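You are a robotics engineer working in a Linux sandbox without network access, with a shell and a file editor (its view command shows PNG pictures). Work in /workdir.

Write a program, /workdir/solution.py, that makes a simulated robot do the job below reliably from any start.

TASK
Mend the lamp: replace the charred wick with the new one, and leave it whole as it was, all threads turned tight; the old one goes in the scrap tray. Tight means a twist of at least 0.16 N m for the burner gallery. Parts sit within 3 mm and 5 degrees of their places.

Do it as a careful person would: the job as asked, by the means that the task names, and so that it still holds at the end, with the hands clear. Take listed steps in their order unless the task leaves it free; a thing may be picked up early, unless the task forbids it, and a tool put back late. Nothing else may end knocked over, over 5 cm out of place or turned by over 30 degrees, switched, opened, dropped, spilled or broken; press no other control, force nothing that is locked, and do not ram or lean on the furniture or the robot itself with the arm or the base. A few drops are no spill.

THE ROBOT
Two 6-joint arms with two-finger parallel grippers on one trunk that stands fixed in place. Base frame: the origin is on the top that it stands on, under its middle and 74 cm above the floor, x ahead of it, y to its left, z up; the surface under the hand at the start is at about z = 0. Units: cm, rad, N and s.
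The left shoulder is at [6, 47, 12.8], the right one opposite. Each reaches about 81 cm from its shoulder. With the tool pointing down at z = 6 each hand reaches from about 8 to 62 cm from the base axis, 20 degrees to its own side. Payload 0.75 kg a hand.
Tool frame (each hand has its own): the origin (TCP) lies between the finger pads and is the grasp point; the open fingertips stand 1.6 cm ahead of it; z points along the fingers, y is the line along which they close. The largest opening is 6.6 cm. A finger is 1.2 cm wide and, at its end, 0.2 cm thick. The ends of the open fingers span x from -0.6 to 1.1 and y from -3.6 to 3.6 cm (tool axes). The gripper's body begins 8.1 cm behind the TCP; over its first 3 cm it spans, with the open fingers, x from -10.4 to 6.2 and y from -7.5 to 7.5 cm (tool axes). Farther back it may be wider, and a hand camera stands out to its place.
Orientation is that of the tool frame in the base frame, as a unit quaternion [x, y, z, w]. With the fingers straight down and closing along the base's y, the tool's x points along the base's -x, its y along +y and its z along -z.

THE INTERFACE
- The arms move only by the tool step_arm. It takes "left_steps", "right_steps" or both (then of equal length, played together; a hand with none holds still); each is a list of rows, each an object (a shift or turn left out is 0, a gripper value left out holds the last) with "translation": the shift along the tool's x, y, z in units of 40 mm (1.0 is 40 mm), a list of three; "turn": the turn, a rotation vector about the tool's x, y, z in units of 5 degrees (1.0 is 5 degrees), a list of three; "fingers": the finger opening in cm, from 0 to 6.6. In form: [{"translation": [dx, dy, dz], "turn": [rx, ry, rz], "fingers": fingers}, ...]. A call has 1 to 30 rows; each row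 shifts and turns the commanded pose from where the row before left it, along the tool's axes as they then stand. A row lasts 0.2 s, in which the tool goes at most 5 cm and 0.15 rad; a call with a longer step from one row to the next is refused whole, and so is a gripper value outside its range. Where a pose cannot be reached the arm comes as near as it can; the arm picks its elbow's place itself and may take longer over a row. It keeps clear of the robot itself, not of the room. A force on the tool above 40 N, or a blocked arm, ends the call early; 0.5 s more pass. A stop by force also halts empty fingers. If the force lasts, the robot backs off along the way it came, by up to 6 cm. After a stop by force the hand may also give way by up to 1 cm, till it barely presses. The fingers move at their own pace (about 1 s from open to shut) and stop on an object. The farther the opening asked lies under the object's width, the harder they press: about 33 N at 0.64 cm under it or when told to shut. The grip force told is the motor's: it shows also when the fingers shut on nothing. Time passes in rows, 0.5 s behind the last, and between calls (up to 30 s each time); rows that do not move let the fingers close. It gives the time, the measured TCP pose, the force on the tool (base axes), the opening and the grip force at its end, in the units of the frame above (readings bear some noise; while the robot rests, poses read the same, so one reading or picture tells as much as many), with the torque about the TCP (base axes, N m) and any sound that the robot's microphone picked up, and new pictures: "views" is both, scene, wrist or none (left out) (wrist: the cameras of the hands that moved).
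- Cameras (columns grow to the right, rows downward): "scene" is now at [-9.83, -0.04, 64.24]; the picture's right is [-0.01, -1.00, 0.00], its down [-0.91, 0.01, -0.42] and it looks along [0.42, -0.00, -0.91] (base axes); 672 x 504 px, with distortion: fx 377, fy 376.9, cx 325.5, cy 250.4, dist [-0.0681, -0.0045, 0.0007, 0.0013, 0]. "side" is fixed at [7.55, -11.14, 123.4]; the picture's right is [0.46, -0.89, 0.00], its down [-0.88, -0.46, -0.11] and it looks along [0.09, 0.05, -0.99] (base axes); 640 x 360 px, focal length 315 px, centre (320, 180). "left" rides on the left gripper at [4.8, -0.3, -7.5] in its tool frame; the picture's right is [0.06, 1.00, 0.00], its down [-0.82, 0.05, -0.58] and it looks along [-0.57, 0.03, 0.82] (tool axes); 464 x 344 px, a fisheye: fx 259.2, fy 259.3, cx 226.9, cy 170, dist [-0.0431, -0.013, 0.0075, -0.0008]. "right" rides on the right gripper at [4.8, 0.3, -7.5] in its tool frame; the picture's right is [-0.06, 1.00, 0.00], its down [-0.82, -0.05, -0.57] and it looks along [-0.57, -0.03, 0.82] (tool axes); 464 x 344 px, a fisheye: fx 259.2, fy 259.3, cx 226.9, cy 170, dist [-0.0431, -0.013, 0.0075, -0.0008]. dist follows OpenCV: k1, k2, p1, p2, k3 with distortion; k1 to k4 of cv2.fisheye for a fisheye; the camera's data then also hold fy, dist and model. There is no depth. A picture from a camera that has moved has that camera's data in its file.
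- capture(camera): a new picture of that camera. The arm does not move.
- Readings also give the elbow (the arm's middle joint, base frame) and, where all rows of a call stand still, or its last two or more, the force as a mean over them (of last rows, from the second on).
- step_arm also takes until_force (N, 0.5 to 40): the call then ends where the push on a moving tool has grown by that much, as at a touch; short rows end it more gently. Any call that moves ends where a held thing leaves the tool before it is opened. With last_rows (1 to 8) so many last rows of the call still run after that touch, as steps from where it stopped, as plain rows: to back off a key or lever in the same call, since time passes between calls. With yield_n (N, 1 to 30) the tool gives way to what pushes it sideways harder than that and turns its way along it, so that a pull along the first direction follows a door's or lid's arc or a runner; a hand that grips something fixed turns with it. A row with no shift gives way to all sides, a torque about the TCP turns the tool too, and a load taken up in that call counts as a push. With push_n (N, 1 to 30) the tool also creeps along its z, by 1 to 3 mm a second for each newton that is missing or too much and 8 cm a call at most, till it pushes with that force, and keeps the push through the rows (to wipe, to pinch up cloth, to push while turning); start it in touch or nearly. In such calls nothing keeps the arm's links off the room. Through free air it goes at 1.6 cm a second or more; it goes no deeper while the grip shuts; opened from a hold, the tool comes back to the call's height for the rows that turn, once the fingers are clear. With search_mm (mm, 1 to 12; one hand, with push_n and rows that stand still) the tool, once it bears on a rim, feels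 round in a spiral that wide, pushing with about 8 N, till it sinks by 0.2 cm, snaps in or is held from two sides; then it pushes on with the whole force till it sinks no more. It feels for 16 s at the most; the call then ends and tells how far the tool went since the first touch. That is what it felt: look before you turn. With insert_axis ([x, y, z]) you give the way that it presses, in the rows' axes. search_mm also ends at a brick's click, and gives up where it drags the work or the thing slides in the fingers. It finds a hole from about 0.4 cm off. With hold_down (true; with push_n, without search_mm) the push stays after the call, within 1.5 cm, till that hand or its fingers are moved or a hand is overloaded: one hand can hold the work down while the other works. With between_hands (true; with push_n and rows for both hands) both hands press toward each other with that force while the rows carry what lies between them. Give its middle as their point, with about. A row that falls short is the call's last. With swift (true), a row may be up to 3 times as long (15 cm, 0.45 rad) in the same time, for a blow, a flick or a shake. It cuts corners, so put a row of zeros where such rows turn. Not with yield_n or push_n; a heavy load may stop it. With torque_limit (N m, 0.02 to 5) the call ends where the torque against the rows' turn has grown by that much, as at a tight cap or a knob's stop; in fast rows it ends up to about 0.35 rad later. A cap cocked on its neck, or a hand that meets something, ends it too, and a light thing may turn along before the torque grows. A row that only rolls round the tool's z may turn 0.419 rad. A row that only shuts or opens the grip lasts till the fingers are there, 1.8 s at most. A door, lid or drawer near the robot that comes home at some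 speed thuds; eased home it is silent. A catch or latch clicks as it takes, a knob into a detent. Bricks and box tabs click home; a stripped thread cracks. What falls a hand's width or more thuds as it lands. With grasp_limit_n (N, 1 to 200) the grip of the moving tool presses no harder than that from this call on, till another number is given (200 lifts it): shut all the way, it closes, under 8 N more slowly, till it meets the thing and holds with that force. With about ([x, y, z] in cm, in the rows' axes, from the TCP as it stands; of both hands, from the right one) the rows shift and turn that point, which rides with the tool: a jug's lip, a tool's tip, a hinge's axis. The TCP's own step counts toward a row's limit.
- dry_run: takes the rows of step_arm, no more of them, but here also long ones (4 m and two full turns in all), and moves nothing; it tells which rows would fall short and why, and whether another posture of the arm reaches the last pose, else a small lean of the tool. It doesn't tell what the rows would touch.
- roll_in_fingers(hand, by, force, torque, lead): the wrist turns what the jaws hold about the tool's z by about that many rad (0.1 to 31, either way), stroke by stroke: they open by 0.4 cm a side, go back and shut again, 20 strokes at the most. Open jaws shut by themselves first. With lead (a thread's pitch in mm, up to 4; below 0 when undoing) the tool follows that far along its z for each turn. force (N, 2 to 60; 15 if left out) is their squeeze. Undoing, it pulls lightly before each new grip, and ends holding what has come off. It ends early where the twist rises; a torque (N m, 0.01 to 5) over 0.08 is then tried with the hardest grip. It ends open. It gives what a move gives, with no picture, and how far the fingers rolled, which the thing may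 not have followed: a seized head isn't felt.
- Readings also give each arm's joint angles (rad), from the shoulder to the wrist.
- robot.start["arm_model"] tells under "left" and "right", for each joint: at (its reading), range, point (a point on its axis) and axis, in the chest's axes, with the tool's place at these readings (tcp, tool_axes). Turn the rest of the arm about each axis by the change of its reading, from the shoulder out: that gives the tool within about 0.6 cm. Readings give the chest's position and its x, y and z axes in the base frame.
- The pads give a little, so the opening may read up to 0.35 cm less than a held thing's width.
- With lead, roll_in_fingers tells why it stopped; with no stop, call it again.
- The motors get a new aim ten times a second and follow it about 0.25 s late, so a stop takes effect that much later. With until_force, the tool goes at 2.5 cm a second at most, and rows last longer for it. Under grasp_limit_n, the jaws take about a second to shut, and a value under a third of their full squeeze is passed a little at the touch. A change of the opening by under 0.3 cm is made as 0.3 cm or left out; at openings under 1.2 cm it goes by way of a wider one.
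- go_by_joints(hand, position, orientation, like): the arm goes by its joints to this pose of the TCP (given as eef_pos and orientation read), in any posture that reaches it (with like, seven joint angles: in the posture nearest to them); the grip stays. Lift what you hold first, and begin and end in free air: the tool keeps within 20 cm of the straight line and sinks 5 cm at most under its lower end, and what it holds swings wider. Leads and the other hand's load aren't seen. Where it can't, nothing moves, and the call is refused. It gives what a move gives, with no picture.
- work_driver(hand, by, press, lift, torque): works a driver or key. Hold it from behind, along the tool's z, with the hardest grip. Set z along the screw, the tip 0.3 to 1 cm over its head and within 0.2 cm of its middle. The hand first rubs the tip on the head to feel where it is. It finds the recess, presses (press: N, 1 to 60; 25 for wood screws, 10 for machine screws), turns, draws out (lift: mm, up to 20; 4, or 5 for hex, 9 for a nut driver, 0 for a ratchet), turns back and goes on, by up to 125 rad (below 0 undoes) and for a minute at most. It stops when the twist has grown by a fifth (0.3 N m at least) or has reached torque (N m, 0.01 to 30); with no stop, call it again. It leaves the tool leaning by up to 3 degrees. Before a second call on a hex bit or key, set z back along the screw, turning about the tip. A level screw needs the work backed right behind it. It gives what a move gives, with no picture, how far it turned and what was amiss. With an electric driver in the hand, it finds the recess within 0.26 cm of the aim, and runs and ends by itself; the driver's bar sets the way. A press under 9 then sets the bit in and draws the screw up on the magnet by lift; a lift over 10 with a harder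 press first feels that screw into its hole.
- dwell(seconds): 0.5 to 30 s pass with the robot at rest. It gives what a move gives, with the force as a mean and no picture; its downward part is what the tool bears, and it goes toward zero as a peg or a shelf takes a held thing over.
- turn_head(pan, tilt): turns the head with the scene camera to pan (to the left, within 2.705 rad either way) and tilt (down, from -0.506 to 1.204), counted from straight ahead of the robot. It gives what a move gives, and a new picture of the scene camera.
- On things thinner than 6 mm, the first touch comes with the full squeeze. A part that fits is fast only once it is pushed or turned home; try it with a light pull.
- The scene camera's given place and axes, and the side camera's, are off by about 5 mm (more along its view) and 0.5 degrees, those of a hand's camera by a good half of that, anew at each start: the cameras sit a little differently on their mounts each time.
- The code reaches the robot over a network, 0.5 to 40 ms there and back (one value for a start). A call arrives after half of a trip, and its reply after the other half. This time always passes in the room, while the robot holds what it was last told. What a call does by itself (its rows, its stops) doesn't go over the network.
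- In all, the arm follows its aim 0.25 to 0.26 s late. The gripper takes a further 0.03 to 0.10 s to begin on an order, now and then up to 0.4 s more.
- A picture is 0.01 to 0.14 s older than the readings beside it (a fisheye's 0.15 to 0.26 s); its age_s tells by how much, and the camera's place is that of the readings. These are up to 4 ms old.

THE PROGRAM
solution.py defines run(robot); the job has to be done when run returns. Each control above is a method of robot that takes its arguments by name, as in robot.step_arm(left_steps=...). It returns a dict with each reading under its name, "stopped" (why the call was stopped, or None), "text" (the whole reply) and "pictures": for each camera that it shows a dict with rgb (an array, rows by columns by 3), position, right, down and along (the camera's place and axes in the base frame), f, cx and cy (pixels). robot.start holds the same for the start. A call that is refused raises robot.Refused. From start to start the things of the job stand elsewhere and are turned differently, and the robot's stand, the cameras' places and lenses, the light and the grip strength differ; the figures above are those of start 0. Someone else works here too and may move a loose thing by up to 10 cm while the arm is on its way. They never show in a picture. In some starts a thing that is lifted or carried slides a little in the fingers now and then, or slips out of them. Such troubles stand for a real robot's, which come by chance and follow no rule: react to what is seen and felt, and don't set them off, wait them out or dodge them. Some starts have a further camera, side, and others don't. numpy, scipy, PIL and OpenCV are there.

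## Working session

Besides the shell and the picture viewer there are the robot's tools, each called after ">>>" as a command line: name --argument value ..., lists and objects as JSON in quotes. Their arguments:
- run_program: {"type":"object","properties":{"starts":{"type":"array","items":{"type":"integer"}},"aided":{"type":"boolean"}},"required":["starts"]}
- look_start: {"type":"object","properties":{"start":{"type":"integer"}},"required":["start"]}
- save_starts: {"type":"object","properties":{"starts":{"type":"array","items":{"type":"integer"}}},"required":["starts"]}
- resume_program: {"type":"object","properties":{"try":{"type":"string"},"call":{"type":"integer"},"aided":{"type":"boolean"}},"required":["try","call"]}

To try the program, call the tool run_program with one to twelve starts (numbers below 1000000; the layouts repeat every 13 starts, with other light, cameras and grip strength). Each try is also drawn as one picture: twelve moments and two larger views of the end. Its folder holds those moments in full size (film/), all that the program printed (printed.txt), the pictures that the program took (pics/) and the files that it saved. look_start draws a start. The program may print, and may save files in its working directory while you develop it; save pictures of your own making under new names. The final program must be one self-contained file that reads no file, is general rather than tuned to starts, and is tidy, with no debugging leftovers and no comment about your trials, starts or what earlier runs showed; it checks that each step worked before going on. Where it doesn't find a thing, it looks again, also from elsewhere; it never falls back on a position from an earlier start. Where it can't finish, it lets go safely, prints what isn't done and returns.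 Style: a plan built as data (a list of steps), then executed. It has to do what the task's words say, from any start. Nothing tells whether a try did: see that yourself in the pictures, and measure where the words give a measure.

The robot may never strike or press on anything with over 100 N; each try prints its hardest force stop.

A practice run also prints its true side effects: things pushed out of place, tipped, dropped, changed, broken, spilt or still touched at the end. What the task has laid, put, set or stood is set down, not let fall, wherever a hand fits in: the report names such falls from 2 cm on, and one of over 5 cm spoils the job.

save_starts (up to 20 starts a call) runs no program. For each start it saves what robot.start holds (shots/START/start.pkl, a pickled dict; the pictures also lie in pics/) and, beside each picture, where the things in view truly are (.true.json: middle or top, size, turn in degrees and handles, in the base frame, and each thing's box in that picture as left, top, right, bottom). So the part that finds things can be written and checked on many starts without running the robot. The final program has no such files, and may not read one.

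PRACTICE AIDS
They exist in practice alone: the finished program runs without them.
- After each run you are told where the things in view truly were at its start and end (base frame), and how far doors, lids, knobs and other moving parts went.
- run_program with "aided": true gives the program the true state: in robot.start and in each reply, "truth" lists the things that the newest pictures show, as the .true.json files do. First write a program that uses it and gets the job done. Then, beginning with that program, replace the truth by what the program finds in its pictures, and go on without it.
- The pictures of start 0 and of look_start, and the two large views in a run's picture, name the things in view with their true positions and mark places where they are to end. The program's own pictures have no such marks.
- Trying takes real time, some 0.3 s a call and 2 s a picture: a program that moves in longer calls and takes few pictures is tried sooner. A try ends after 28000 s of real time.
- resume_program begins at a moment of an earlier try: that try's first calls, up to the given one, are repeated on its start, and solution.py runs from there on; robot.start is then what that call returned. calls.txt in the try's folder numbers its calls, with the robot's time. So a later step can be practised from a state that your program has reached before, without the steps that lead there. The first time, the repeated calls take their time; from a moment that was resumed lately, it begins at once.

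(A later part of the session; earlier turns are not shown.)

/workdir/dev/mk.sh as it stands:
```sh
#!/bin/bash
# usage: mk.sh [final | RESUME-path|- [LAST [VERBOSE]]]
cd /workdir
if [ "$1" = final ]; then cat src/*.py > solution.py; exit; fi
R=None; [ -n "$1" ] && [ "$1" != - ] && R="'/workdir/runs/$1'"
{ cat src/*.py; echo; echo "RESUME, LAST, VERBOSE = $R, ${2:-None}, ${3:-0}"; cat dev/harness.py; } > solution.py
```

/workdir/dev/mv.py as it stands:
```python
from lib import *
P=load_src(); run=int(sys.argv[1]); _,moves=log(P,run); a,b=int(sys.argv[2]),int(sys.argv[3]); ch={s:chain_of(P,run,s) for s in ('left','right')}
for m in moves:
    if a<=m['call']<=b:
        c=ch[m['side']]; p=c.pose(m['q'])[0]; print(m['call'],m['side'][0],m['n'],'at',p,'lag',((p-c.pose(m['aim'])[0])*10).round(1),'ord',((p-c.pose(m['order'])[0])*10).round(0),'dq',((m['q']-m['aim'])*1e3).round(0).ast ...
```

```bash
cd /workdir; cat runs/035_start0/printed.txt | cut -c1-175
```

```text
== 5 at call 114 t=None cpu=0: hold the lamp's foot
     [117] left travel [18.99 10.01  5.65] z [-0.16 -0.83 -0.53] q [ 50.   8. 139. -72. -41.  32.] err [ 0.74 -0.02 -0.24]
     fit #0 lamp: at [17.12 -1.27  6.94] moved [ 0.23 -0.47 -0.01] tilt [-0.18  1.41] n=276 share=0.64 | err [-0.68 -0.07 -0.06] true tilt 0
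     left jaws (0,) -> 0.0 F [ 3.81 -2.32  1.89]
     [129] left feel (-0.6, 0.8) {} past 0.07 off [ 0.39 -0.76  0.  ] mm F [-0.78  8.04 10.13] w 0.0
== 6 at call 130 t=282.9 cpu=1: pull the flame spreader out
     [132] right travel [16.65 -2.25 21.51] z [ 0.05  0.26 -0.96] q [78. 10. 82. -4. 71.  2.] err [ 0.13  0.05 -0.43]
     fit #1 lamp: at [17.   -0.9   6.97] moved [ 0.11 -0.1   0.02] tilt [0.22 0.12] n=388 share=0.97 | err [-0.8   0.3  -0.03] true tilt 0
     sight0.5 #1 flame spreader: at [16.87 -1.35 14.43] moved [-0.16 -0.47  0.61] tilt [-0.02 -0.81] n=74 share=0.63 | err [-0.93 -0.15  0.53] true tilt 0
     right jaws (0, 200) -> 3.39 F [0.56 1.23 2.83]
     [150] t=315.0 step_arm stopped=None heard=pop
     [150] right feel (-9, 0.7) {'lag': 2.2} past 0.71 off [ 0.22 -2.99  0.01] mm F [-1.13 -4.12 -7.45] w 3.39
     sight1.0 #2 flame spreader: at [17.   -0.84 16.97] moved [-0.03 -0.1   0.  ] tilt [0.5  1.51] n=86 share=0.95 | err [-0.8   0.26 -0.03] true tilt 1
     spot [ 25.62 -16.24   0.  ]
     [160] right travel [ 25.66 -16.16   7.04] z [ 0.15  0.24 -0.96] q [ 59.  -1. 124.  -3.  36.   1.] err [0.27 0.04 0.35]
     sight1.0 #3 flame spreader: at [ 25.92 -16.11   5.43] moved [ 0.05  0.07 -0.07] tilt [-0.38 -1.36] n=87 share=0.97 | err [-0.78  0.19  0.03] true tilt 2
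     [170] right feel (-1.0, 1.5) {} past 0.06 off [1.5  0.91 0.  ] mm F [ 0.36 -1.38 11.86] w 3.39
     right jaws (6.6,) -> 6.58 F [ 0.61  1.68 -0.42]
     sight2.0 #4 flame spreader: at [ 25.69 -16.16   1.6 ] moved [-0.09 -0.02  0.01] tilt [0.   0.29] n=93 share=0.88 | err [-0.71  0.14 -0.1 ] true tilt 0
== 7 at call 176 t=351.3 cpu=3: unscrew the burner gallery
     [179] right travel [17.04 -0.87 17.67] z [-0. -0. -1.] q [ 78.  24.  67.  -3.  86. 151.] err [ 0.11  0.08 -0.12]
     fit #5 lamp: at [16.99 -1.17  6.94] moved [-0.01 -0.28 -0.03] tilt [ 0.14 -0.18] n=467 share=0.95 | err [-0.71  0.43 -0.06] true tilt 0
     right jaws (0, 200) -> 5.55 F [ 2.23  4.41 -0.07]
     right jaws (6.6,) -> 6.6 F [1.56 5.54 0.74]
     [206] right travel [17.02 -1.21 17.81] z [-0.  0. -1.] q [ 78.  23.  68.  -3.  86. 150.] err [0.06 0.09 0.15]
     fit #6 lamp: at [17.01 -1.19  6.96] moved [ 0.02 -0.01  0.02] tilt [ 0.21 -0.17] n=472 share=0.96 | err [-0.79  0.41 -0.04] true tilt 0
     right jaws (0, 200) -> 5.54 F [-1.52 -9.21 -0.01]
     right jaws (6.6,) -> 6.6 F [-0.11 -0.85 -0.4 ]
     [234] right travel [17.05 -1.22 17.99] z [-0.  0. -1.] q [ 78.  23.  67.  -3.  86. 150.] err [-0.04  0.2   0.19]
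     fit #7 lamp: at [17.01 -1.2   6.95] moved [ 0.   -0.01 -0.01] tilt [ 0.2  -0.23] n=476 share=0.96 | err [-0.79  0.4  -0.05] true tilt 0
     right jaws (0, 200) -> 5.56 F [-1.75 -4.67 -0.48]
     right jaws (6.6,) -> 6.6 F [ 0.48  3.67 -0.03]
     [261] right travel [17.05 -1.24 18.15] z [-0.  0. -1.] q [ 78.  22.  68.  -3.  86. 150.] err [0.08 0.13 0.26]
     fit #8 lamp: at [17.01 -1.19  6.93] moved [-0.01  0.01 -0.01] tilt [ 0.16 -0.32] n=471 share=0.96 | err [-0.79  0.41 -0.07] true tilt 0
     right jaws (0, 200) -> 5.54 F [2.42 9.54 1.03]
     [286] right feel (-9, 0.5) {'lag': 0.6} past 0.53 off [-0.19 -0.71 -0.  ] mm F [ 0.46 -0.74 -6.32] w 5.52
     [290] right feel (-9, 0.7) {'lag': 2.2} past 0.75 off [-0.19  0.53  0.  ] mm F [-0.62 -3.08 -5.89] w 5.52
     sight1.0 #9 burner gallery: at [16.85 -1.38 18.44] moved [-0.11 -0.12 -0.04] tilt [-0.28 -0.33] n=205 share=0.86 | err [-0.85  0.22 -0.26] true tilt 0
== 8 at call 296 t=585.2 cpu=4: put the burner gallery aside
     spot [ -4.74 -30.15   0.  ]
     [299] right travel [ -4.65 -30.3    6.04] z [-0.  0. -1.] q [124. -21. 146.  -5.  51.   2.] err [ 0.36 -0.11 -0.1 ]
     sight1.0 #10 burner gallery: at [ -4.38 -30.27   5.39] moved [-0.01 -0.    0.  ] tilt [-0.28 -0.85] n=226 share=0.79 | err [-1.08  0.53 -0.21] true tilt 1
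     [308] right feel (-1.0, 1.5) {} past 0.18 off [0.71 1.05 0.  ] mm F [ 0.37 -3.63 19.92] w 5.52
     right jaws (6.6,) -> 6.6 F [-1.82  1.24 -2.76]
     sight2.0 #11 burner gallery: at [ -4.51 -29.95   1.66] moved [ 0.15  0.1  -0.16] tilt [0.09 0.08] n=173 share=0.90 | err [-1.01  0.55 -0.34] true tilt 0
== 9 at call 315 t=621.6 cpu=5: put the charred wick in the scrap tray
     [317] right travel [16.85 -2.06 19.79] z [ 0.04  0.17 -0.98] q [78. 13. 80. -3. 74. -0.] err [-0.46  0.08  0.02]
     fit #12 lamp: at [17.02 -1.29  6.96] moved [ 0.01 -0.1   0.03] tilt [ 0.16 -0.01] n=450 share=0.96 | err [-0.78  0.31 -0.04] true tilt 0
     sight0.5 #12 charred wick: at [16.92 -1.67 12.2 ] moved [-0.12 -0.37  0.04] tilt [ 0.11 -0.34] n=21 share=0.62 | err [-0.88 -0.07 -0.  ] true tilt 0
     right jaws (0, 10) -> 2.92 F [ 2.91 11.63  1.02]
     [329] right feel (-9, 0.7) {'lag': 2.2} past 0.79 off [ 0.47  0.46 -0.  ] mm F [ 0.25 -0.75 -5.67] w 2.92
     sight1.0 #13 charred wick: at [16.98 -1.38 17.36] moved [-0.03 -0.1   0.19] tilt [ 0.23 -0.7 ] n=26 share=1.00 | err [-0.82  0.12  0.16] true tilt 0
     [336] right travel [ 10.49 -23.14   7.31] z [ 0.04  0.17 -0.99] q [ 82. -20. 142.  -4.  44.   2.] err [0.02 0.14 0.32]
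     sight1.0 #14 charred wick: at [ 10.3  -23.88   6.46] moved [-0.13 -0.44  0.45] tilt [-0.93 -4.16] n=29 share=0.94 | err [-1.   -0.38  0.66] true tilt 1
     [350] right feel (-1.0, 1.5) {} past 0.86 off [1.46 3.92 0.  ] mm F [-2.04 -4.   25.74] w 2.9
     right jaws (6.6,) -> 6.57 F [-1.15 -1.13 -2.2 ]
== 10 at call 355 t=688.5 cpu=7: fit the new wick
     [356] right travel [  1.28 -15.54   9.46] z [-0.13  0.11 -0.98] q [ 95.  -6. 124.   5.  52. -49.] err [ 0.17 -0.15 -0.28]
     sight2.0 #15 new wick: at [  1.24 -16.82   1.51] moved [ 0.58 -1.81 -0.29] tilt [ 0.1  -0.13] n=26 share=0.26 | err [-8.76 -5.62 -0.29] true tilt 0
     sight12.0 #15 new wick: at [  9.18 -11.04   1.89] moved [8.52 3.97 0.09] tilt [ 0.16 -0.2 ] n=91 share=0.99 | err [-0.82  0.16  0.09] true tilt 0
     [359] right travel [  7.89 -13.8    8.87] z [ 0.21  0.45 -0.87] q [ 97. -12. 137. -33.  29.  54.] err [ 0.02 -0.12  0.15]
     sight2.0 #16 new wick: at [  9.09 -11.07   1.93] moved [-0.1  -0.03  0.04] tilt [-0.15  0.07] n=102 share=0.94 | err [-0.91  0.13  0.13] true tilt 0
     right jaws (0, 10) -> 2.97 F [ 0.93 -2.86  1.42]
     sight1.0 #17 new wick: at [  9.04 -10.88   4.45] moved [ 0.06  0.1  -0.03] tilt [ 0.34 -0.48] n=131 share=0.92 | err [-0.86  0.22  0.05] true tilt 1
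     [372] right travel [17.08 -1.19 19.25] z [ 0.12  0.49 -0.86] q [78.  4. 98. -3. 45.  0.] err [-0.26  0.27  0.08]
     sight1.0 #18 new wick: at [16.79 -1.01 17.45] moved [-0. -0. -0.] tilt [ 0.45 -0.21] n=126 share=0.89 | err [-0.71  0.09  0.05] true tilt 1
     fit #18 lamp: at [17.08 -1.34  7.  ] moved [ 0.06 -0.05  0.04] tilt [0.2  0.06] n=316 share=0.93 | err [-0.72  0.26 -0.  ] true tilt 0
     [397] right feel (-3.7, 0.6) {} past -0.12 off [ 0.04 -0.81  0.  ] mm F [-1.09 -4.97 13.74] w 2.97
     right jaws (6.6,) -> 6.57 F [ 0.97  1.29 -0.89]
     fit #19 lamp: at [17.09 -1.38  7.02] moved [ 0.01 -0.04  0.03] tilt [0.03 0.56] n=476 share=0.96 | err [-0.71  0.22  0.02] true tilt 0
     sight1.0 #19 new wick: at [17.08 -1.56 12.38] moved [-0.02 -0.22  0.16] tilt [-0.54  0.14] n=110 share=0.95 | err [-0.72  0.04  0.18] true tilt 0
  the new wick sits 2.8 mm and 0.7 degrees from its place
== 11 at call 403 t=767.7 cpu=9: put the burner gallery on
     [405] right travel [ -4.51 -29.94   8.16] z [-0.  0. -1.] q [123. -23. 143.  -4.  57.   2.] err [ 0.09  0.05 -0.  ]
     sight2.0 #20 burner gallery: at [ -4.53 -29.98   1.65] moved [-0.02 -0.03 -0.01] tilt [0.35 0.11] n=182 share=0.92 | err [-1.03  0.52 -0.35] true tilt 0
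     right jaws (0, 200) -> 5.49 F [ 1.82 -1.63  2.33]
     sight1.0 #21 burner gallery: at [ -4.42 -30.02   4.37] moved [0.08 0.01 0.19] tilt [ 0.45 -0.2 ] n=249 share=0.85 | err [-1.02  0.48 -0.13] true tilt 0
     [418] right travel [17.1  -1.29 18.14] z [ 0.   -0.01 -1.  ] q [79. 24. 66. -3. 88.  0.] err [-0.64  0.41 -0.06]
     sight1.0 #22 burner gallery: at [16.46 -0.86 17.77] moved [ 0.   -0.01  0.01] tilt [0.84 0.41] n=218 share=0.95 | err [-0.74  0.34 -0.23] true tilt 1
     fit #22 lamp: at [17.02 -1.29  6.96] moved [-0.07  0.09 -0.07] tilt [ 0.25 -0.13] n=286 share=0.97 | err [-0.78  0.31 -0.04] true tilt 0
     sight1.0 #23 burner gallery: at [17.   -1.29 17.41] moved [-0.   -0.02  0.  ] tilt [0.38 0.26] n=187 share=0.96 | err [-0.7   0.41 -0.19] true tilt 0
     fit #23 lamp: at [17.03 -1.28  6.95] moved [ 0.01  0.02 -0.  ] tilt [ 0.26 -0.34] n=306 share=0.96 | err [-0.77  0.32 -0.05] true tilt 0
     [453] right feel (-4.500000000000001, 0.6) {} past 0.09 off [0.28 0.49 0.  ] mm F [-0.03  3.78  9.1 ] w 5.49
     right jaws (6.6,) -> 6.58 F [ 0.46  2.36 -0.69]
     fit #24 lamp: at [17.03 -1.29  6.95] moved [-0.   -0.01 -0.  ] tilt [ 0.11 -0.1 ] n=468 share=0.97 | err [-0.77  0.31 -0.05] true tilt 0
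     sight1.0 #24 burner gallery: at [17.06 -1.19 11.48] moved [0.03 0.1  0.33] tilt [ 0.14 -0.26] n=130 share=0.88 | err [-0.74  0.41 -0.32] true tilt 0
  the burner gallery sits 3.5 mm and 0.2 degrees from its place
== 12 at call 459 t=850.1 cpu=11: screw the burner gallery tight
     [461] right travel [17.05 -1.31 18.25] z [-0.  0. -1.] q [  78.   22.   68.   -3.   86. -150.] err [0.02 0.11 0.32]
     fit #25 lamp: at [17.07 -1.22  6.97] moved [0.04 0.07 0.02] tilt [-0.09 -0.23] n=478 share=0.97 | err [-0.73  0.38 -0.03] true tilt 0
     right jaws (0, 200) -> 5.5 F [-0.5  -0.59  3.27]
     right jaws (6.6,) -> 6.58 F [0.96 7.16 0.76]
     [505] right travel [17.06 -1.27 18.1 ] z [ 0.  0. -1.] q [  78.   22.   68.   -3.   86. -149.] err [0.02 0.07 0.23]
     fit #26 lamp: at [17.1  -1.23  6.97] moved [ 0.03 -0.   -0.01] tilt [-0.2  -0.28] n=476 share=0.96 | err [-0.7   0.37 -0.03] true tilt 0
     right jaws (0, 200) -> 5.52 F [ 0.22 -2.57  1.02]
     right jaws (6.6,) -> 6.6 F [ 0.65 -0.95 -1.83]
     [550] right travel [17.06 -1.28 17.93] z [ 0.  0. -1.] q [  78.   22.   69.   -3.   85. -149.] err [-0.08 -0.   -0.01]
     fit #27 lamp: at [17.08 -1.22  6.92] moved [-0.02  0.01 -0.05] tilt [-0.14 -0.31] n=477 share=0.97 | err [-0.72  0.38 -0.08] true tilt 0
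     right jaws (0, 200) -> 5.54 F [ 1.13  3.35 -0.09]
     right jaws (6.6,) -> 6.6 F [1.46 5.85 0.23]
     [598] right travel [17.05 -1.28 17.72] z [ 0.    0.01 -1.  ] q [  78.   22.   69.   -3.   85. -149.] err [-0.05  0.15  0.27]
     fit #28 lamp: at [17.08 -1.25  6.93] moved [ 0.01 -0.03  0.01] tilt [-0.11 -0.16] n=483 share=0.98 | err [-0.72  0.35 -0.07] true tilt 0
     right jaws (0, 200) -> 5.49 F [ 1.65  7.24 -0.31]
     right jaws (6.6,) -> 6.58 F [1.58 5.24 1.28]
  the gallery is tight at 0.33 N m
     fit #29 lamp: at [16.98 -1.32  6.94] moved [-0.1  -0.07  0.01] tilt [ 0.26 -0.06] n=482 share=0.98 | err [-0.82  0.28 -0.06] true tilt 0
     sight1.0 #29 burner gallery: at [17.08 -1.21 10.84] moved [ 0.08  0.11 -0.3 ] tilt [-0.04 -0.79] n=101 share=0.89 | err [-0.72  0.39 -0.36] true tilt 0
  the burner gallery sits 3.3 mm and 0.8 degrees from its place
== 13 at call 632 t=1117.2 cpu=12: press the flame spreader in
     [634] right travel [ 24.94 -17.33   9.31] z [ 0.14  0.22 -0.97] q [ 59.  -5. 123.  -3.  43.   1.] err [-0.18  0.15  0.44]
     sight2.0 #30 flame spreader: at [ 25.68 -16.16   1.61] moved [-0.01 -0.01  0.01] tilt [0.22 0.71] n=90 share=0.85 | err [-0.72  0.14 -0.09] true tilt 0
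     right jaws (0, 200) -> 3.38 F [-1.53 -2.85  0.81]
     sight1.0 #31 flame spreader: at [ 25.55 -16.23   4.05] moved [-0.   -0.01  0.01] tilt [-0.36  0.49] n=92 share=0.99 | err [-0.75  0.17 -0.05] true tilt 0
     [646] right travel [17.07 -1.17 19.05] z [ 0.05  0.25 -0.97] q [78. 12. 83. -3. 67.  1.] err [ 0.04  0.11 -0.14]
     sight1.0 #32 flame spreader: at [17.04 -1.25 16.77] moved [-0.03 -0.05 -0.29] tilt [ 0.54 -0.08] n=90 share=0.94 | err [-0.76  0.35 -0.13] true tilt 0
     fit #32 lamp: at [17.02 -1.31  6.97] moved [0.04 0.01 0.03] tilt [ 0.21 -0.06] n=331 share=0.98 | err [-0.78  0.29 -0.03] true tilt 0
     [664] right feel (-1.9000000000000015, 0.6) {} past -0.09 off [ 0.26  0.47 -0.  ] mm F [0.06 0.25 7.58] w 3.38
     [673] t=1178.9 step_arm stopped=None heard=snap
     right jaws (6.6,) -> 6.57 F [-1.56 -7.48 -3.7 ]
     fit #33 lamp: at [17.01 -1.34  7.  ] moved [-0.01 -0.03  0.03] tilt [0.2  0.18] n=384 share=0.96 | err [-0.79  0.26  0.  ] true tilt 0
     sight1.0 #33 flame spreader: at [16.93 -1.69 14.33] moved [-0.1  -0.36  0.48] tilt [-0.17 -2.09] n=80 share=0.70 | err [-0.87 -0.09  0.43] true tilt 0
  the flame spreader sits 6.4 mm and 2.3 degrees from its place
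== 14 at call 679 t=1186.4 cpu=14: let go of the lamp's foot
     left jaws (6.6,) -> 6.6 F [ 4.59 -6.31 -3.87]
     [688] left travel [30.01 46.98 36.  ] z [ 0.34  0.   -0.94] q [ -1. -31.  95.   1.  95.  -3.] err [-0.11 -0.31  0.2 ]
== 15 at call 688 t=1215.1 cpu=14: put the chimney on
     [690] right travel [ 20.75 -36.4   18.09] z [ 0.28  0.2  -0.94] q [ 37. -50. 140.  -3.  66.   1.] err [-0.15  0.08  0.08]
     sight2.0 #34 chimney: at [ 22.5  -35.1    6.83] moved [0.17 0.16 0.  ] tilt [-0.67 -0.68] n=136 share=0.78 | err [-1.    0.2   0.03] true tilt 0
     right jaws (0, 12) -> 4.09 F [-0.51  1.85  2.05]
     sight1.0 #35 chimney: at [ 22.48 -35.05   9.47] moved [ 0.06  0.04 -0.01] tilt [-0.27 -0.68] n=126 share=0.62 | err [-1.02  0.15  0.07] true tilt 1
     [700] right travel [17.12 -1.2  29.55] z [ 0.07  0.32 -0.94] q [78. 12. 64. -4. 82.  1.] err [ 0.31  0.22 -0.37]
     sight1.0 #36 chimney: at [17.41 -1.12 23.7 ] moved [0.01 0.05 0.  ] tilt [-0.04  1.3 ] n=186 share=0.91 | err [-0.79  0.28 -0.  ] true tilt 2
     fit #36 lamp: at [17.05 -1.26  6.93] moved [ 0.04  0.08 -0.08] tilt [0.1  0.44] n=132 share=0.99 | err [-0.75  0.34 -0.07] true tilt 0
     [731] right feel (-4.6000000000000005, 0.6) {} past -0.03 off [ 0.03 -0.14  0.  ] mm F [ 0.65  6.47 10.79] w 4.04
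     right jaws (6.6,) -> 6.6 F [ 2.23 12.08  3.95]
     fit #37 lamp: at [16.98 -1.3   6.97] moved [-0.07 -0.04  0.04] tilt [0.39 0.45] n=191 share=0.99 | err [-0.82  0.3  -0.03] true tilt 0
     sight1.0 #37 chimney: at [17.01 -1.3  17.92] moved [-0.05 -0.08 -0.  ] tilt [-0.14 -0.39] n=165 share=0.95 | err [-0.79  0.3   0.02] true tilt 0
  the chimney sits 1.9 mm and 1.0 degrees from its place
== 16 at call 737 t=1293.2 cpu=15: put the shade on
     [738] right travel [38.94 -4.91 14.14] z [ 0.26  0.33 -0.91] q [53. 20. 84. -3. 49.  1.] err [-0.08 -0.12 -0.22]
     sight2.0 #38 shade: at [40.1  -2.54  4.08] moved [-0.49  0.26  0.01] tilt [-0.33 -0.24] n=166 share=0.86 | err [-0.6   0.16 -0.02] true tilt 0
     right jaws (0, 20) -> 5.67 F [-2.16 -2.53  1.85]
     sight1.0 #39 shade: at [40.17 -2.47  6.51] moved [0.09 0.05 0.03] tilt [-0.25 -0.36] n=181 share=0.87 | err [-0.63  0.03  0.01] true tilt 0
     [755] right travel [17.16 -1.13 35.22] z [ 0.09  0.41 -0.91] q [78. 10. 56. -3. 86.  1.] err [ 0.06 -0.27  0.13]
     sight1.0 #40 shade: at [17.25 -1.33 30.68] moved [ 0.01  0.04 -0.02] tilt [-0.27 -0.18] n=176 share=0.83 | err [-0.75  0.47 -0.12] true tilt 0
     [813] right feel (-11.8, 0.6) {} past -0.35 off [ 1.19  0.65 -0.01] mm F [-0.29  5.26  9.72] w 5.65
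     right jaws (6.6,) -> 6.6 F [-0.67  1.98 -0.87]
     fit #41 lamp: at [17.02 -1.24  7.  ] moved [0.04 0.06 0.03] tilt [-0.16 -0.46] n=226 share=0.67 | err [-0.78  0.36  0.  ] true tilt 0
     sight1.0 #41 shade: at [17.19 -1.04 17.15] moved [ 0.2   0.29 -0.15] tilt [-0.35 -0.75] n=103 share=0.76 | err [-0.71  0.46 -0.15] true tilt 0
  the shade sits 3.6 mm and 0.3 degrees from its place
== 17 at call 819 t=1399.5 cpu=18: check the lamp and stand clear
     [821] right travel [ 30.01 -47.02  36.  ] z [ 0.34  0.   -0.94] q [  1. -31.  95.  -2.  92.   0.] err [-0.22  0.09  0.17]
ALL DONE 821
```

View /workdir/runs/035_start0/film.png

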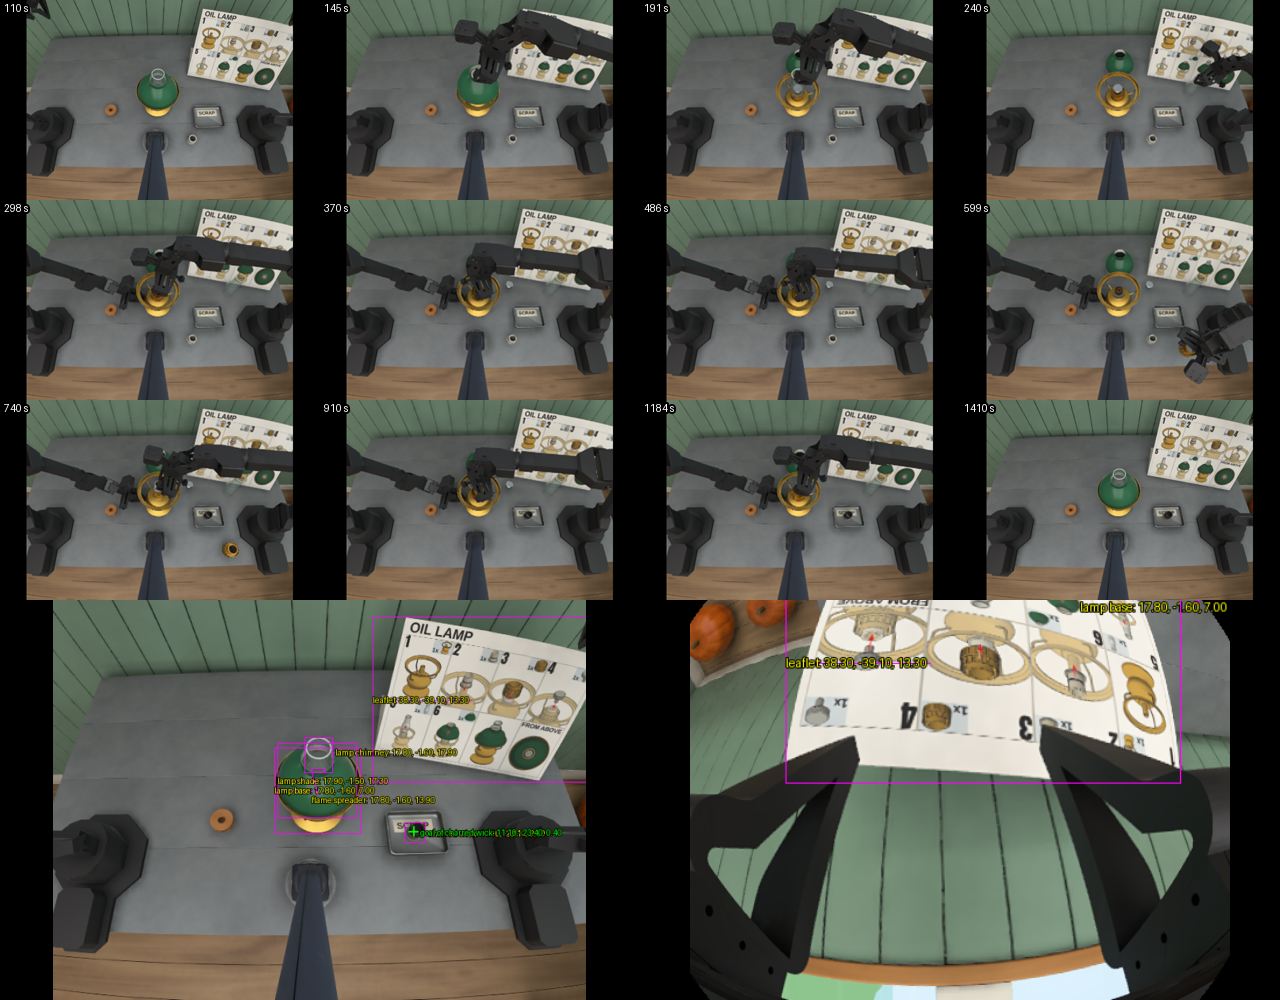

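```bash
cd /workdir; cp -r src /tmp/src_v1; dev/mk.sh - None 0; cd dev; python mv.py 35 609 630; python mv.py 35 190 200;  python mv.py 35 662 675; python mv.py 35 805 814
```

```text
609 r 2 at [17.23 -0.21 11.55] lag [ 0.6 -0.5 -0.1] ord [ 2. -1. -4.] dq [-2 -1  2  0 -1 -7] F [ 0.2 -0.9  0.6] T [-0.49  0.01  0.08]
610 r 2 at [17.24 -0.22 11.54] lag [ 0.7 -0.6 -0.2] ord [ 4. -3. -2.] dq [-1  0  1 -2  1  2] F [ -1.2 -11.7   1.6] T [0.17 0.01 0.12]
611 r 2 at [17.24 -0.23 11.54] lag [ 0.7 -0.7 -0.1] ord [ 4. -1. -4.] dq [-1  0  0 -2  3 -4] F [2.  4.  3.6] T [-0.09 -0.03  0.14]
612 r 2 at [17.24 -0.25 11.53] lag [ 0.7 -0.9 -0.2] ord [ 4. -2. -4.] dq [-1  0  0 -3  4 -4] F [-0.3 -8.2  0.1] T [ 0.43 -0.07  0.17]
613 r 2 at [17.22 -0.26 11.53] lag [ 0.5 -1.  -0.1] ord [ 5. -2. -4.] dq [-1  1 -1 -2  5  2] F [ 0.6 -4.1  0.5] T [ 0.45 -0.21  0.13]
614 r 2 at [17.2  -0.28 11.53] lag [ 0.3 -1.3 -0.1] ord [ 4. -2. -4.] dq [-1 -2  3 -1  2 -5] F [ 0.7 -0.5  0.9] T [ 0.25 -0.24  0.15]
615 r 2 at [17.19 -0.3  11.52] lag [ 0.2 -1.5 -0.1] ord [ 1. -3. -2.] dq [ 0  0  0 -2  7 -3] F [ -2.3 -12.2  -0.1] T [ 0.32 -0.28  0.14]
616 r 2 at [17.17 -0.31 11.52] lag [ 0.  -1.6 -0. ] ord [ 1. -2. -4.] dq [ 0  0  0 -1  8 -5] F [0.2 0.5 1.7] T [-0.2  -0.08  0.15]
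617 r 2 at [17.16 -0.32 11.51] lag [-0.1 -1.7 -0.1] ord [ 1. -2. -4.] dq [ 0 -1  2 -2  5 -6] F [-0.3 -1.7  0.8] T [-0.18  0.05  0.12]
618 r 2 at [17.15 -0.33 11.5 ] lag [-0.2 -1.8 -0.1] ord [ 1. -4. -2.] dq [ 0  1 -1  0 10 -9] F [ -3.6 -17.9  -0.1] T [ 0.19 -0.05  0.13]
619 r 2 at [17.13 -0.33 11.48] lag [-0.4 -1.8 -0.2] ord [ 1. -2. -4.] dq [ 0  2 -2  1 12 -5] F [0.4 1.8 3.7] T [-0.33  0.    0.12]
620 r 2 at [17.1  -0.33 11.48] lag [-0.7 -1.8 -0.2] ord [ 2. -0. -6.] dq [ 0 -2  4  2  5 -8] F [2.5 9.9 3.6] T [-0.27  0.06  0.12]
621 r 2 at [17.09 -0.33 11.47] lag [-0.8 -1.8 -0.2] ord [ 1. -4. -2.] dq [ 0 -2  3  1  5 -4] F [ -1.9 -12.    0.2] T [0.22 0.11 0.28]
622 r 1 at [17.09 -0.33 11.47] lag [-0.8 -1.8 -0.2] ord [ 1. -4. -2.] dq [  0  -1   2   3   7 -15] F [ -3.4 -16.4  -0.2] T [0.26 0.03 0.29]
623 r 1 at [17.08 -0.33 11.47] lag [-0.9 -1.8 -0.2] ord [ 0. -4. -2.] dq [ 0 -1  2  2  7 -7] F [-1.2 -8.9  1.9] T [0.32 0.24 0.3 ]
624 r 1 at [17.08 -0.32 11.46] lag [-0.9 -1.6 -0.3] ord [ 0. -4. -2.] dq [ 0 -1  2  2  7 -6] F [-0.7 -5.6  3.7] T [0.14 0.3  0.31]
625 r 1 at [17.07 -0.32 11.45] lag [-1.  -1.6 -0.3] ord [ 0. -4. -2.] dq [ 1 -1  2  2  6 -7] F [-1.2 -8.3  0.6] T [0.22 0.28 0.3 ]
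626 r 1 at [17.07 -0.32 11.45] lag [-1.  -1.6 -0.3] ord [ 1. -4. -2.] dq [  1  -1   3   2   6 -12] F [-0.6 -6.9  2.5] T [0.02 0.04 0.46]
627 r 1 at [17.06 -0.31 11.45] lag [-0.1  0.1 -0. ] ord [ 2. -0. -4.] dq [0 0 0 0 0 0] F [1.5 6.1 2.4] T [-0.04  0.31  0.11]
630 r 5 at [17.12 -0.23 13.71] lag [-0.   0.6 -2.4] ord [  2.  -1. -13.] dq [ 1  6 -1 -2 -2 -1] F [ 0.2 -1.1 -5.3] T [ 0.09 -0.03 -0.05]
190 r 6 at [16.97 -0.21 11.49] lag [-0.7 -0.8 -0.3] ord [ 0. -3. -3.] dq [ 0 -1  2  3  2  2] F [-1.4 -7.1  0.4] T [-0.3   0.31 -0.15]
191 r 6 at [17.   -0.26 11.5 ] lag [-0.4 -1.3 -0.4] ord [ 1. -4. -4.] dq [-1 -2  5  2  1  1] F [ -3.  -10.3  -0.3] T [-0.21  0.07 -0.17]
192 r 6 at [17.03 -0.29 11.52] lag [-0.1 -1.7 -0.4] ord [ 1. -4. -3.] dq [ 0 -1  3 -2  4  7] F [-1.1 -4.8  2.7] T [-0.12  0.11 -0.17]
193 r 6 at [17.06 -0.3  11.55] lag [ 0.2 -1.8 -0.3] ord [-0. -4. -8.] dq [ 1 -1  2 -5  5  5] F [-0.1  1.4  1.3] T [-0.28 -0.05 -0.13]
194 r 6 at [17.11 -0.28 11.57] lag [ 0.7 -1.6 -0.3] ord [ 2. -2. -5.] dq [-1  0  1 -3  6  0] F [-0.6 -1.7  0. ] T [-0.02 -0.32 -0.17]
195 r 6 at [17.17 -0.27 11.6 ] lag [ 1.3 -1.5 -0.2] ord [ 2.  0. -7.] dq [-3 -3  6 -2 -2  3] F [2.6 9.7 0.5] T [-0.31  0.16 -0.12]
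196 r 6 at [17.19 -0.22 11.62] lag [ 1.5 -1.  -0.1] ord [ 3. -4. -3.] dq [-2 -2  4 -4 -2  2] F [-0.6 -5.9  1.2] T [-0.38  0.02 -0.11]
197 r 6 at [17.18 -0.16 11.62] lag [ 1.4 -0.3 -0.3] ord [ 3. -3. -4.] dq [-1  1  0 -5  0  3] F [-2.1 -9.6 -0.2] T [ 0.25 -0.06 -0.12]
198 r 6 at [17.13 -0.12 11.63] lag [ 0.9  0.1 -0.3] ord [ 1. -0. -5.] dq [ 0  0  1 -5 -3  1] F [-0.4 -1.7  0.1] T [-0.13 -0.26 -0.14]
199 r 1 at [17.13 -0.12 11.63] lag [0. 0. 0.] ord [ 0. -0. -5.] dq [ 0  0  0  0  0 -2] F [1.4 6.  0.9] T [-0.25  0.08  0.04]
662 r 1 at [17.06 -0.09 16.38] lag [ 0.1 -0.4  1.3] ord [ 2. -2.  0.] dq [-2 -2 -1  4  2 -3] F [ 0.3 -3.3  0.6] T [0.1  0.07 0.02]
663 r 1 at [17.08 -0.02 16.23] lag [0.4 0.3 2.3] ord [3. 1. 5.] dq [-2 -3 -3  2  1 -3] F [0.3 0.9 5. ] T [-0.12 -0.03 -0.08]
664 r 1 at [17.07 -0.01 16.23] lag [0.3 0.4 4.8] ord [3. 1. 7.] dq [-1 -4 -9  2  8 -3] F [0.1 0.2 7.6] T [-0.25  0.05 -0.1 ]
665 r 1 at [17.08 -0.01 16.22] lag [0.2 0.  4.9] ord [1. 1. 7.] dq [  0  -3 -12   0  15  -2] F [-0.2  1.7 11.7] T [-0.5   0.11 -0.04]
666 r 1 at [17.08 -0.   16.22] lag [0.3 0.1 6.9] ord [1. 1. 9.] dq [  0  -7 -13  -1  15  -1] F [ 0.2  1.2 13.1] T [-0.53  0.12  0.01]
667 r 1 at [17.08 -0.   16.22] lag [0.3 0.1 8.9] ord [ 1.  1. 11.] dq [  0 -10 -15  -1  17  -1] F [-0.   0.1 14.7] T [-0.53  0.13 -0.01]
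668 r 1 at [17.08 -0.   16.22] lag [ 0.3  0.1 10.9] ord [ 1.  1. 13.] dq [ -1 -14 -15   2  17  -4] F [-0.6 -0.8 16.6] T [-0.58  0.1  -0.03]
669 r 1 at [17.08 -0.   16.23] lag [ 0.4  0.1 13. ] ord [ 4.  1. 15.] dq [  1 -16 -18  -4  21   2] F [ 0.1 -2.4 17.1] T [-0.58  0.2  -0.06]
670 r 1 at [17.1  -0.01 16.22] lag [ 0.6  0.  14.9] ord [ 2.  1. 17.] dq [ -2 -19 -20   3  23  -1] F [-1.4 -4.5 18.8] T [-0.66  0.06 -0.11]
671 r 1 at [17.1  -0.01 16.22] lag [ 0.7  0.  16.9] ord [ 3.  1. 19.] dq [ -2 -21 -25   3  30  -1] F [ -2.4 -10.1  18.8] T [-0.56  0.23 -0.18]
672 r 1 at [17.1   0.01 16.21] lag [ 0.7  0.2 18.8] ord [ 3.  1. 21.] dq [ -2 -23 -27   4  32  -1] F [-1.5 -7.8 22. ] T [-0.71  0.25 -0.1 ]
673 r 1 at [17.04 -0.03 16.08] lag [ 0.2 -0.2 19.5] ord [ 3.  0. 22.] dq [ -1 -30 -19   2  22   1] F [-1.6 -6.9 23.6] T [-0.58  0.16 -0.05]
674 r 1 at [17.04 -0.04 16.08] lag [-0.  -0.1 -0. ] ord [ 1. -1. -5.] dq [-1  1 -1  3  2 -7] F [-2.  -5.4 -4.3] T [ 0.23 -0.48 -0.22]
805 r 1 at [17.23 -0.21 24.32] lag [1.8 0.1 2.3] ord [ 3.  1. -3.] dq [-4  1 -9  1  7 -3] F [1.9 4.6 3.1] T [-0.15  0.   -0.11]
806 r 1 at [17.2  -0.21 24.07] lag [1.5 0.1 2.3] ord [ 3.  2. -7.] dq [-4 -1 -6  2  3 -5] F [ 2.4 10.   2.9] T [-0.07  0.   -0.12]
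807 r 1 at [17.16 -0.26 23.75] lag [ 1.2 -0.4  1.6] ord [ 2.  1. -4.] dq [-3 -1 -4  1  4 -4] F [1.9 7.1 3.1] T [-0.14 -0.12  0.09]
808 r 1 at [17.15 -0.34 23.35] lag [ 1.2 -1.2  0.1] ord [ 2. -1. -0.] dq [-4  0 -2  4  7 -7] F [1.8 3.6 2.8] T [-0.12 -0.04  0.08]
809 r 1 at [17.18 -0.26 23.17] lag [ 1.5 -0.3  0.8] ord [ 2.  1. -4.] dq [-2 -1 -1 -3  1 -1] F [3.  7.1 2.6] T [-0.13  0.    0.1 ]
810 r 1 at [17.17 -0.24 23.03] lag [ 1.5 -0.1  1.9] ord [ 2. -0.  2.] dq [-3  0 -6 -1  5  1] F [1.5 1.8 3.1] T [-0.15  0.06  0.06]
811 r 1 at [17.13 -0.23 22.75] lag [1.2 0.  1.6] ord [ 2.  1. -3.] dq [-2  0 -6  0  5 -3] F [2.  6.5 3.6] T [-0.09  0.01  0.07]
812 r 1 at [17.16 -0.19 22.69] lag [1.5 0.4 3.5] ord [ 2.  2. -1.] dq [-1 -2 -8 -5  4  1] F [2.6 8.5 6.2] T [-0.23 -0.17  0.  ]
813 r 1 at [17.12 -0.17 22.61] lag [1.2 0.7 5.2] ord [-0.  1.  5.] dq [-2 -6 -5 -1 -3 -2] F [-0.3  5.3  9.7] T [-0.4  -0.31 -0.2 ]
814 r 1 at [17.12 -0.17 22.61] lag [ 0. -0. -0.] ord [-2.  0. -8.] dq [ 0  0  0 -1  0  4] F [ 0.4  2.4 -0.3] T [-0.09  0.09  0.13]
```

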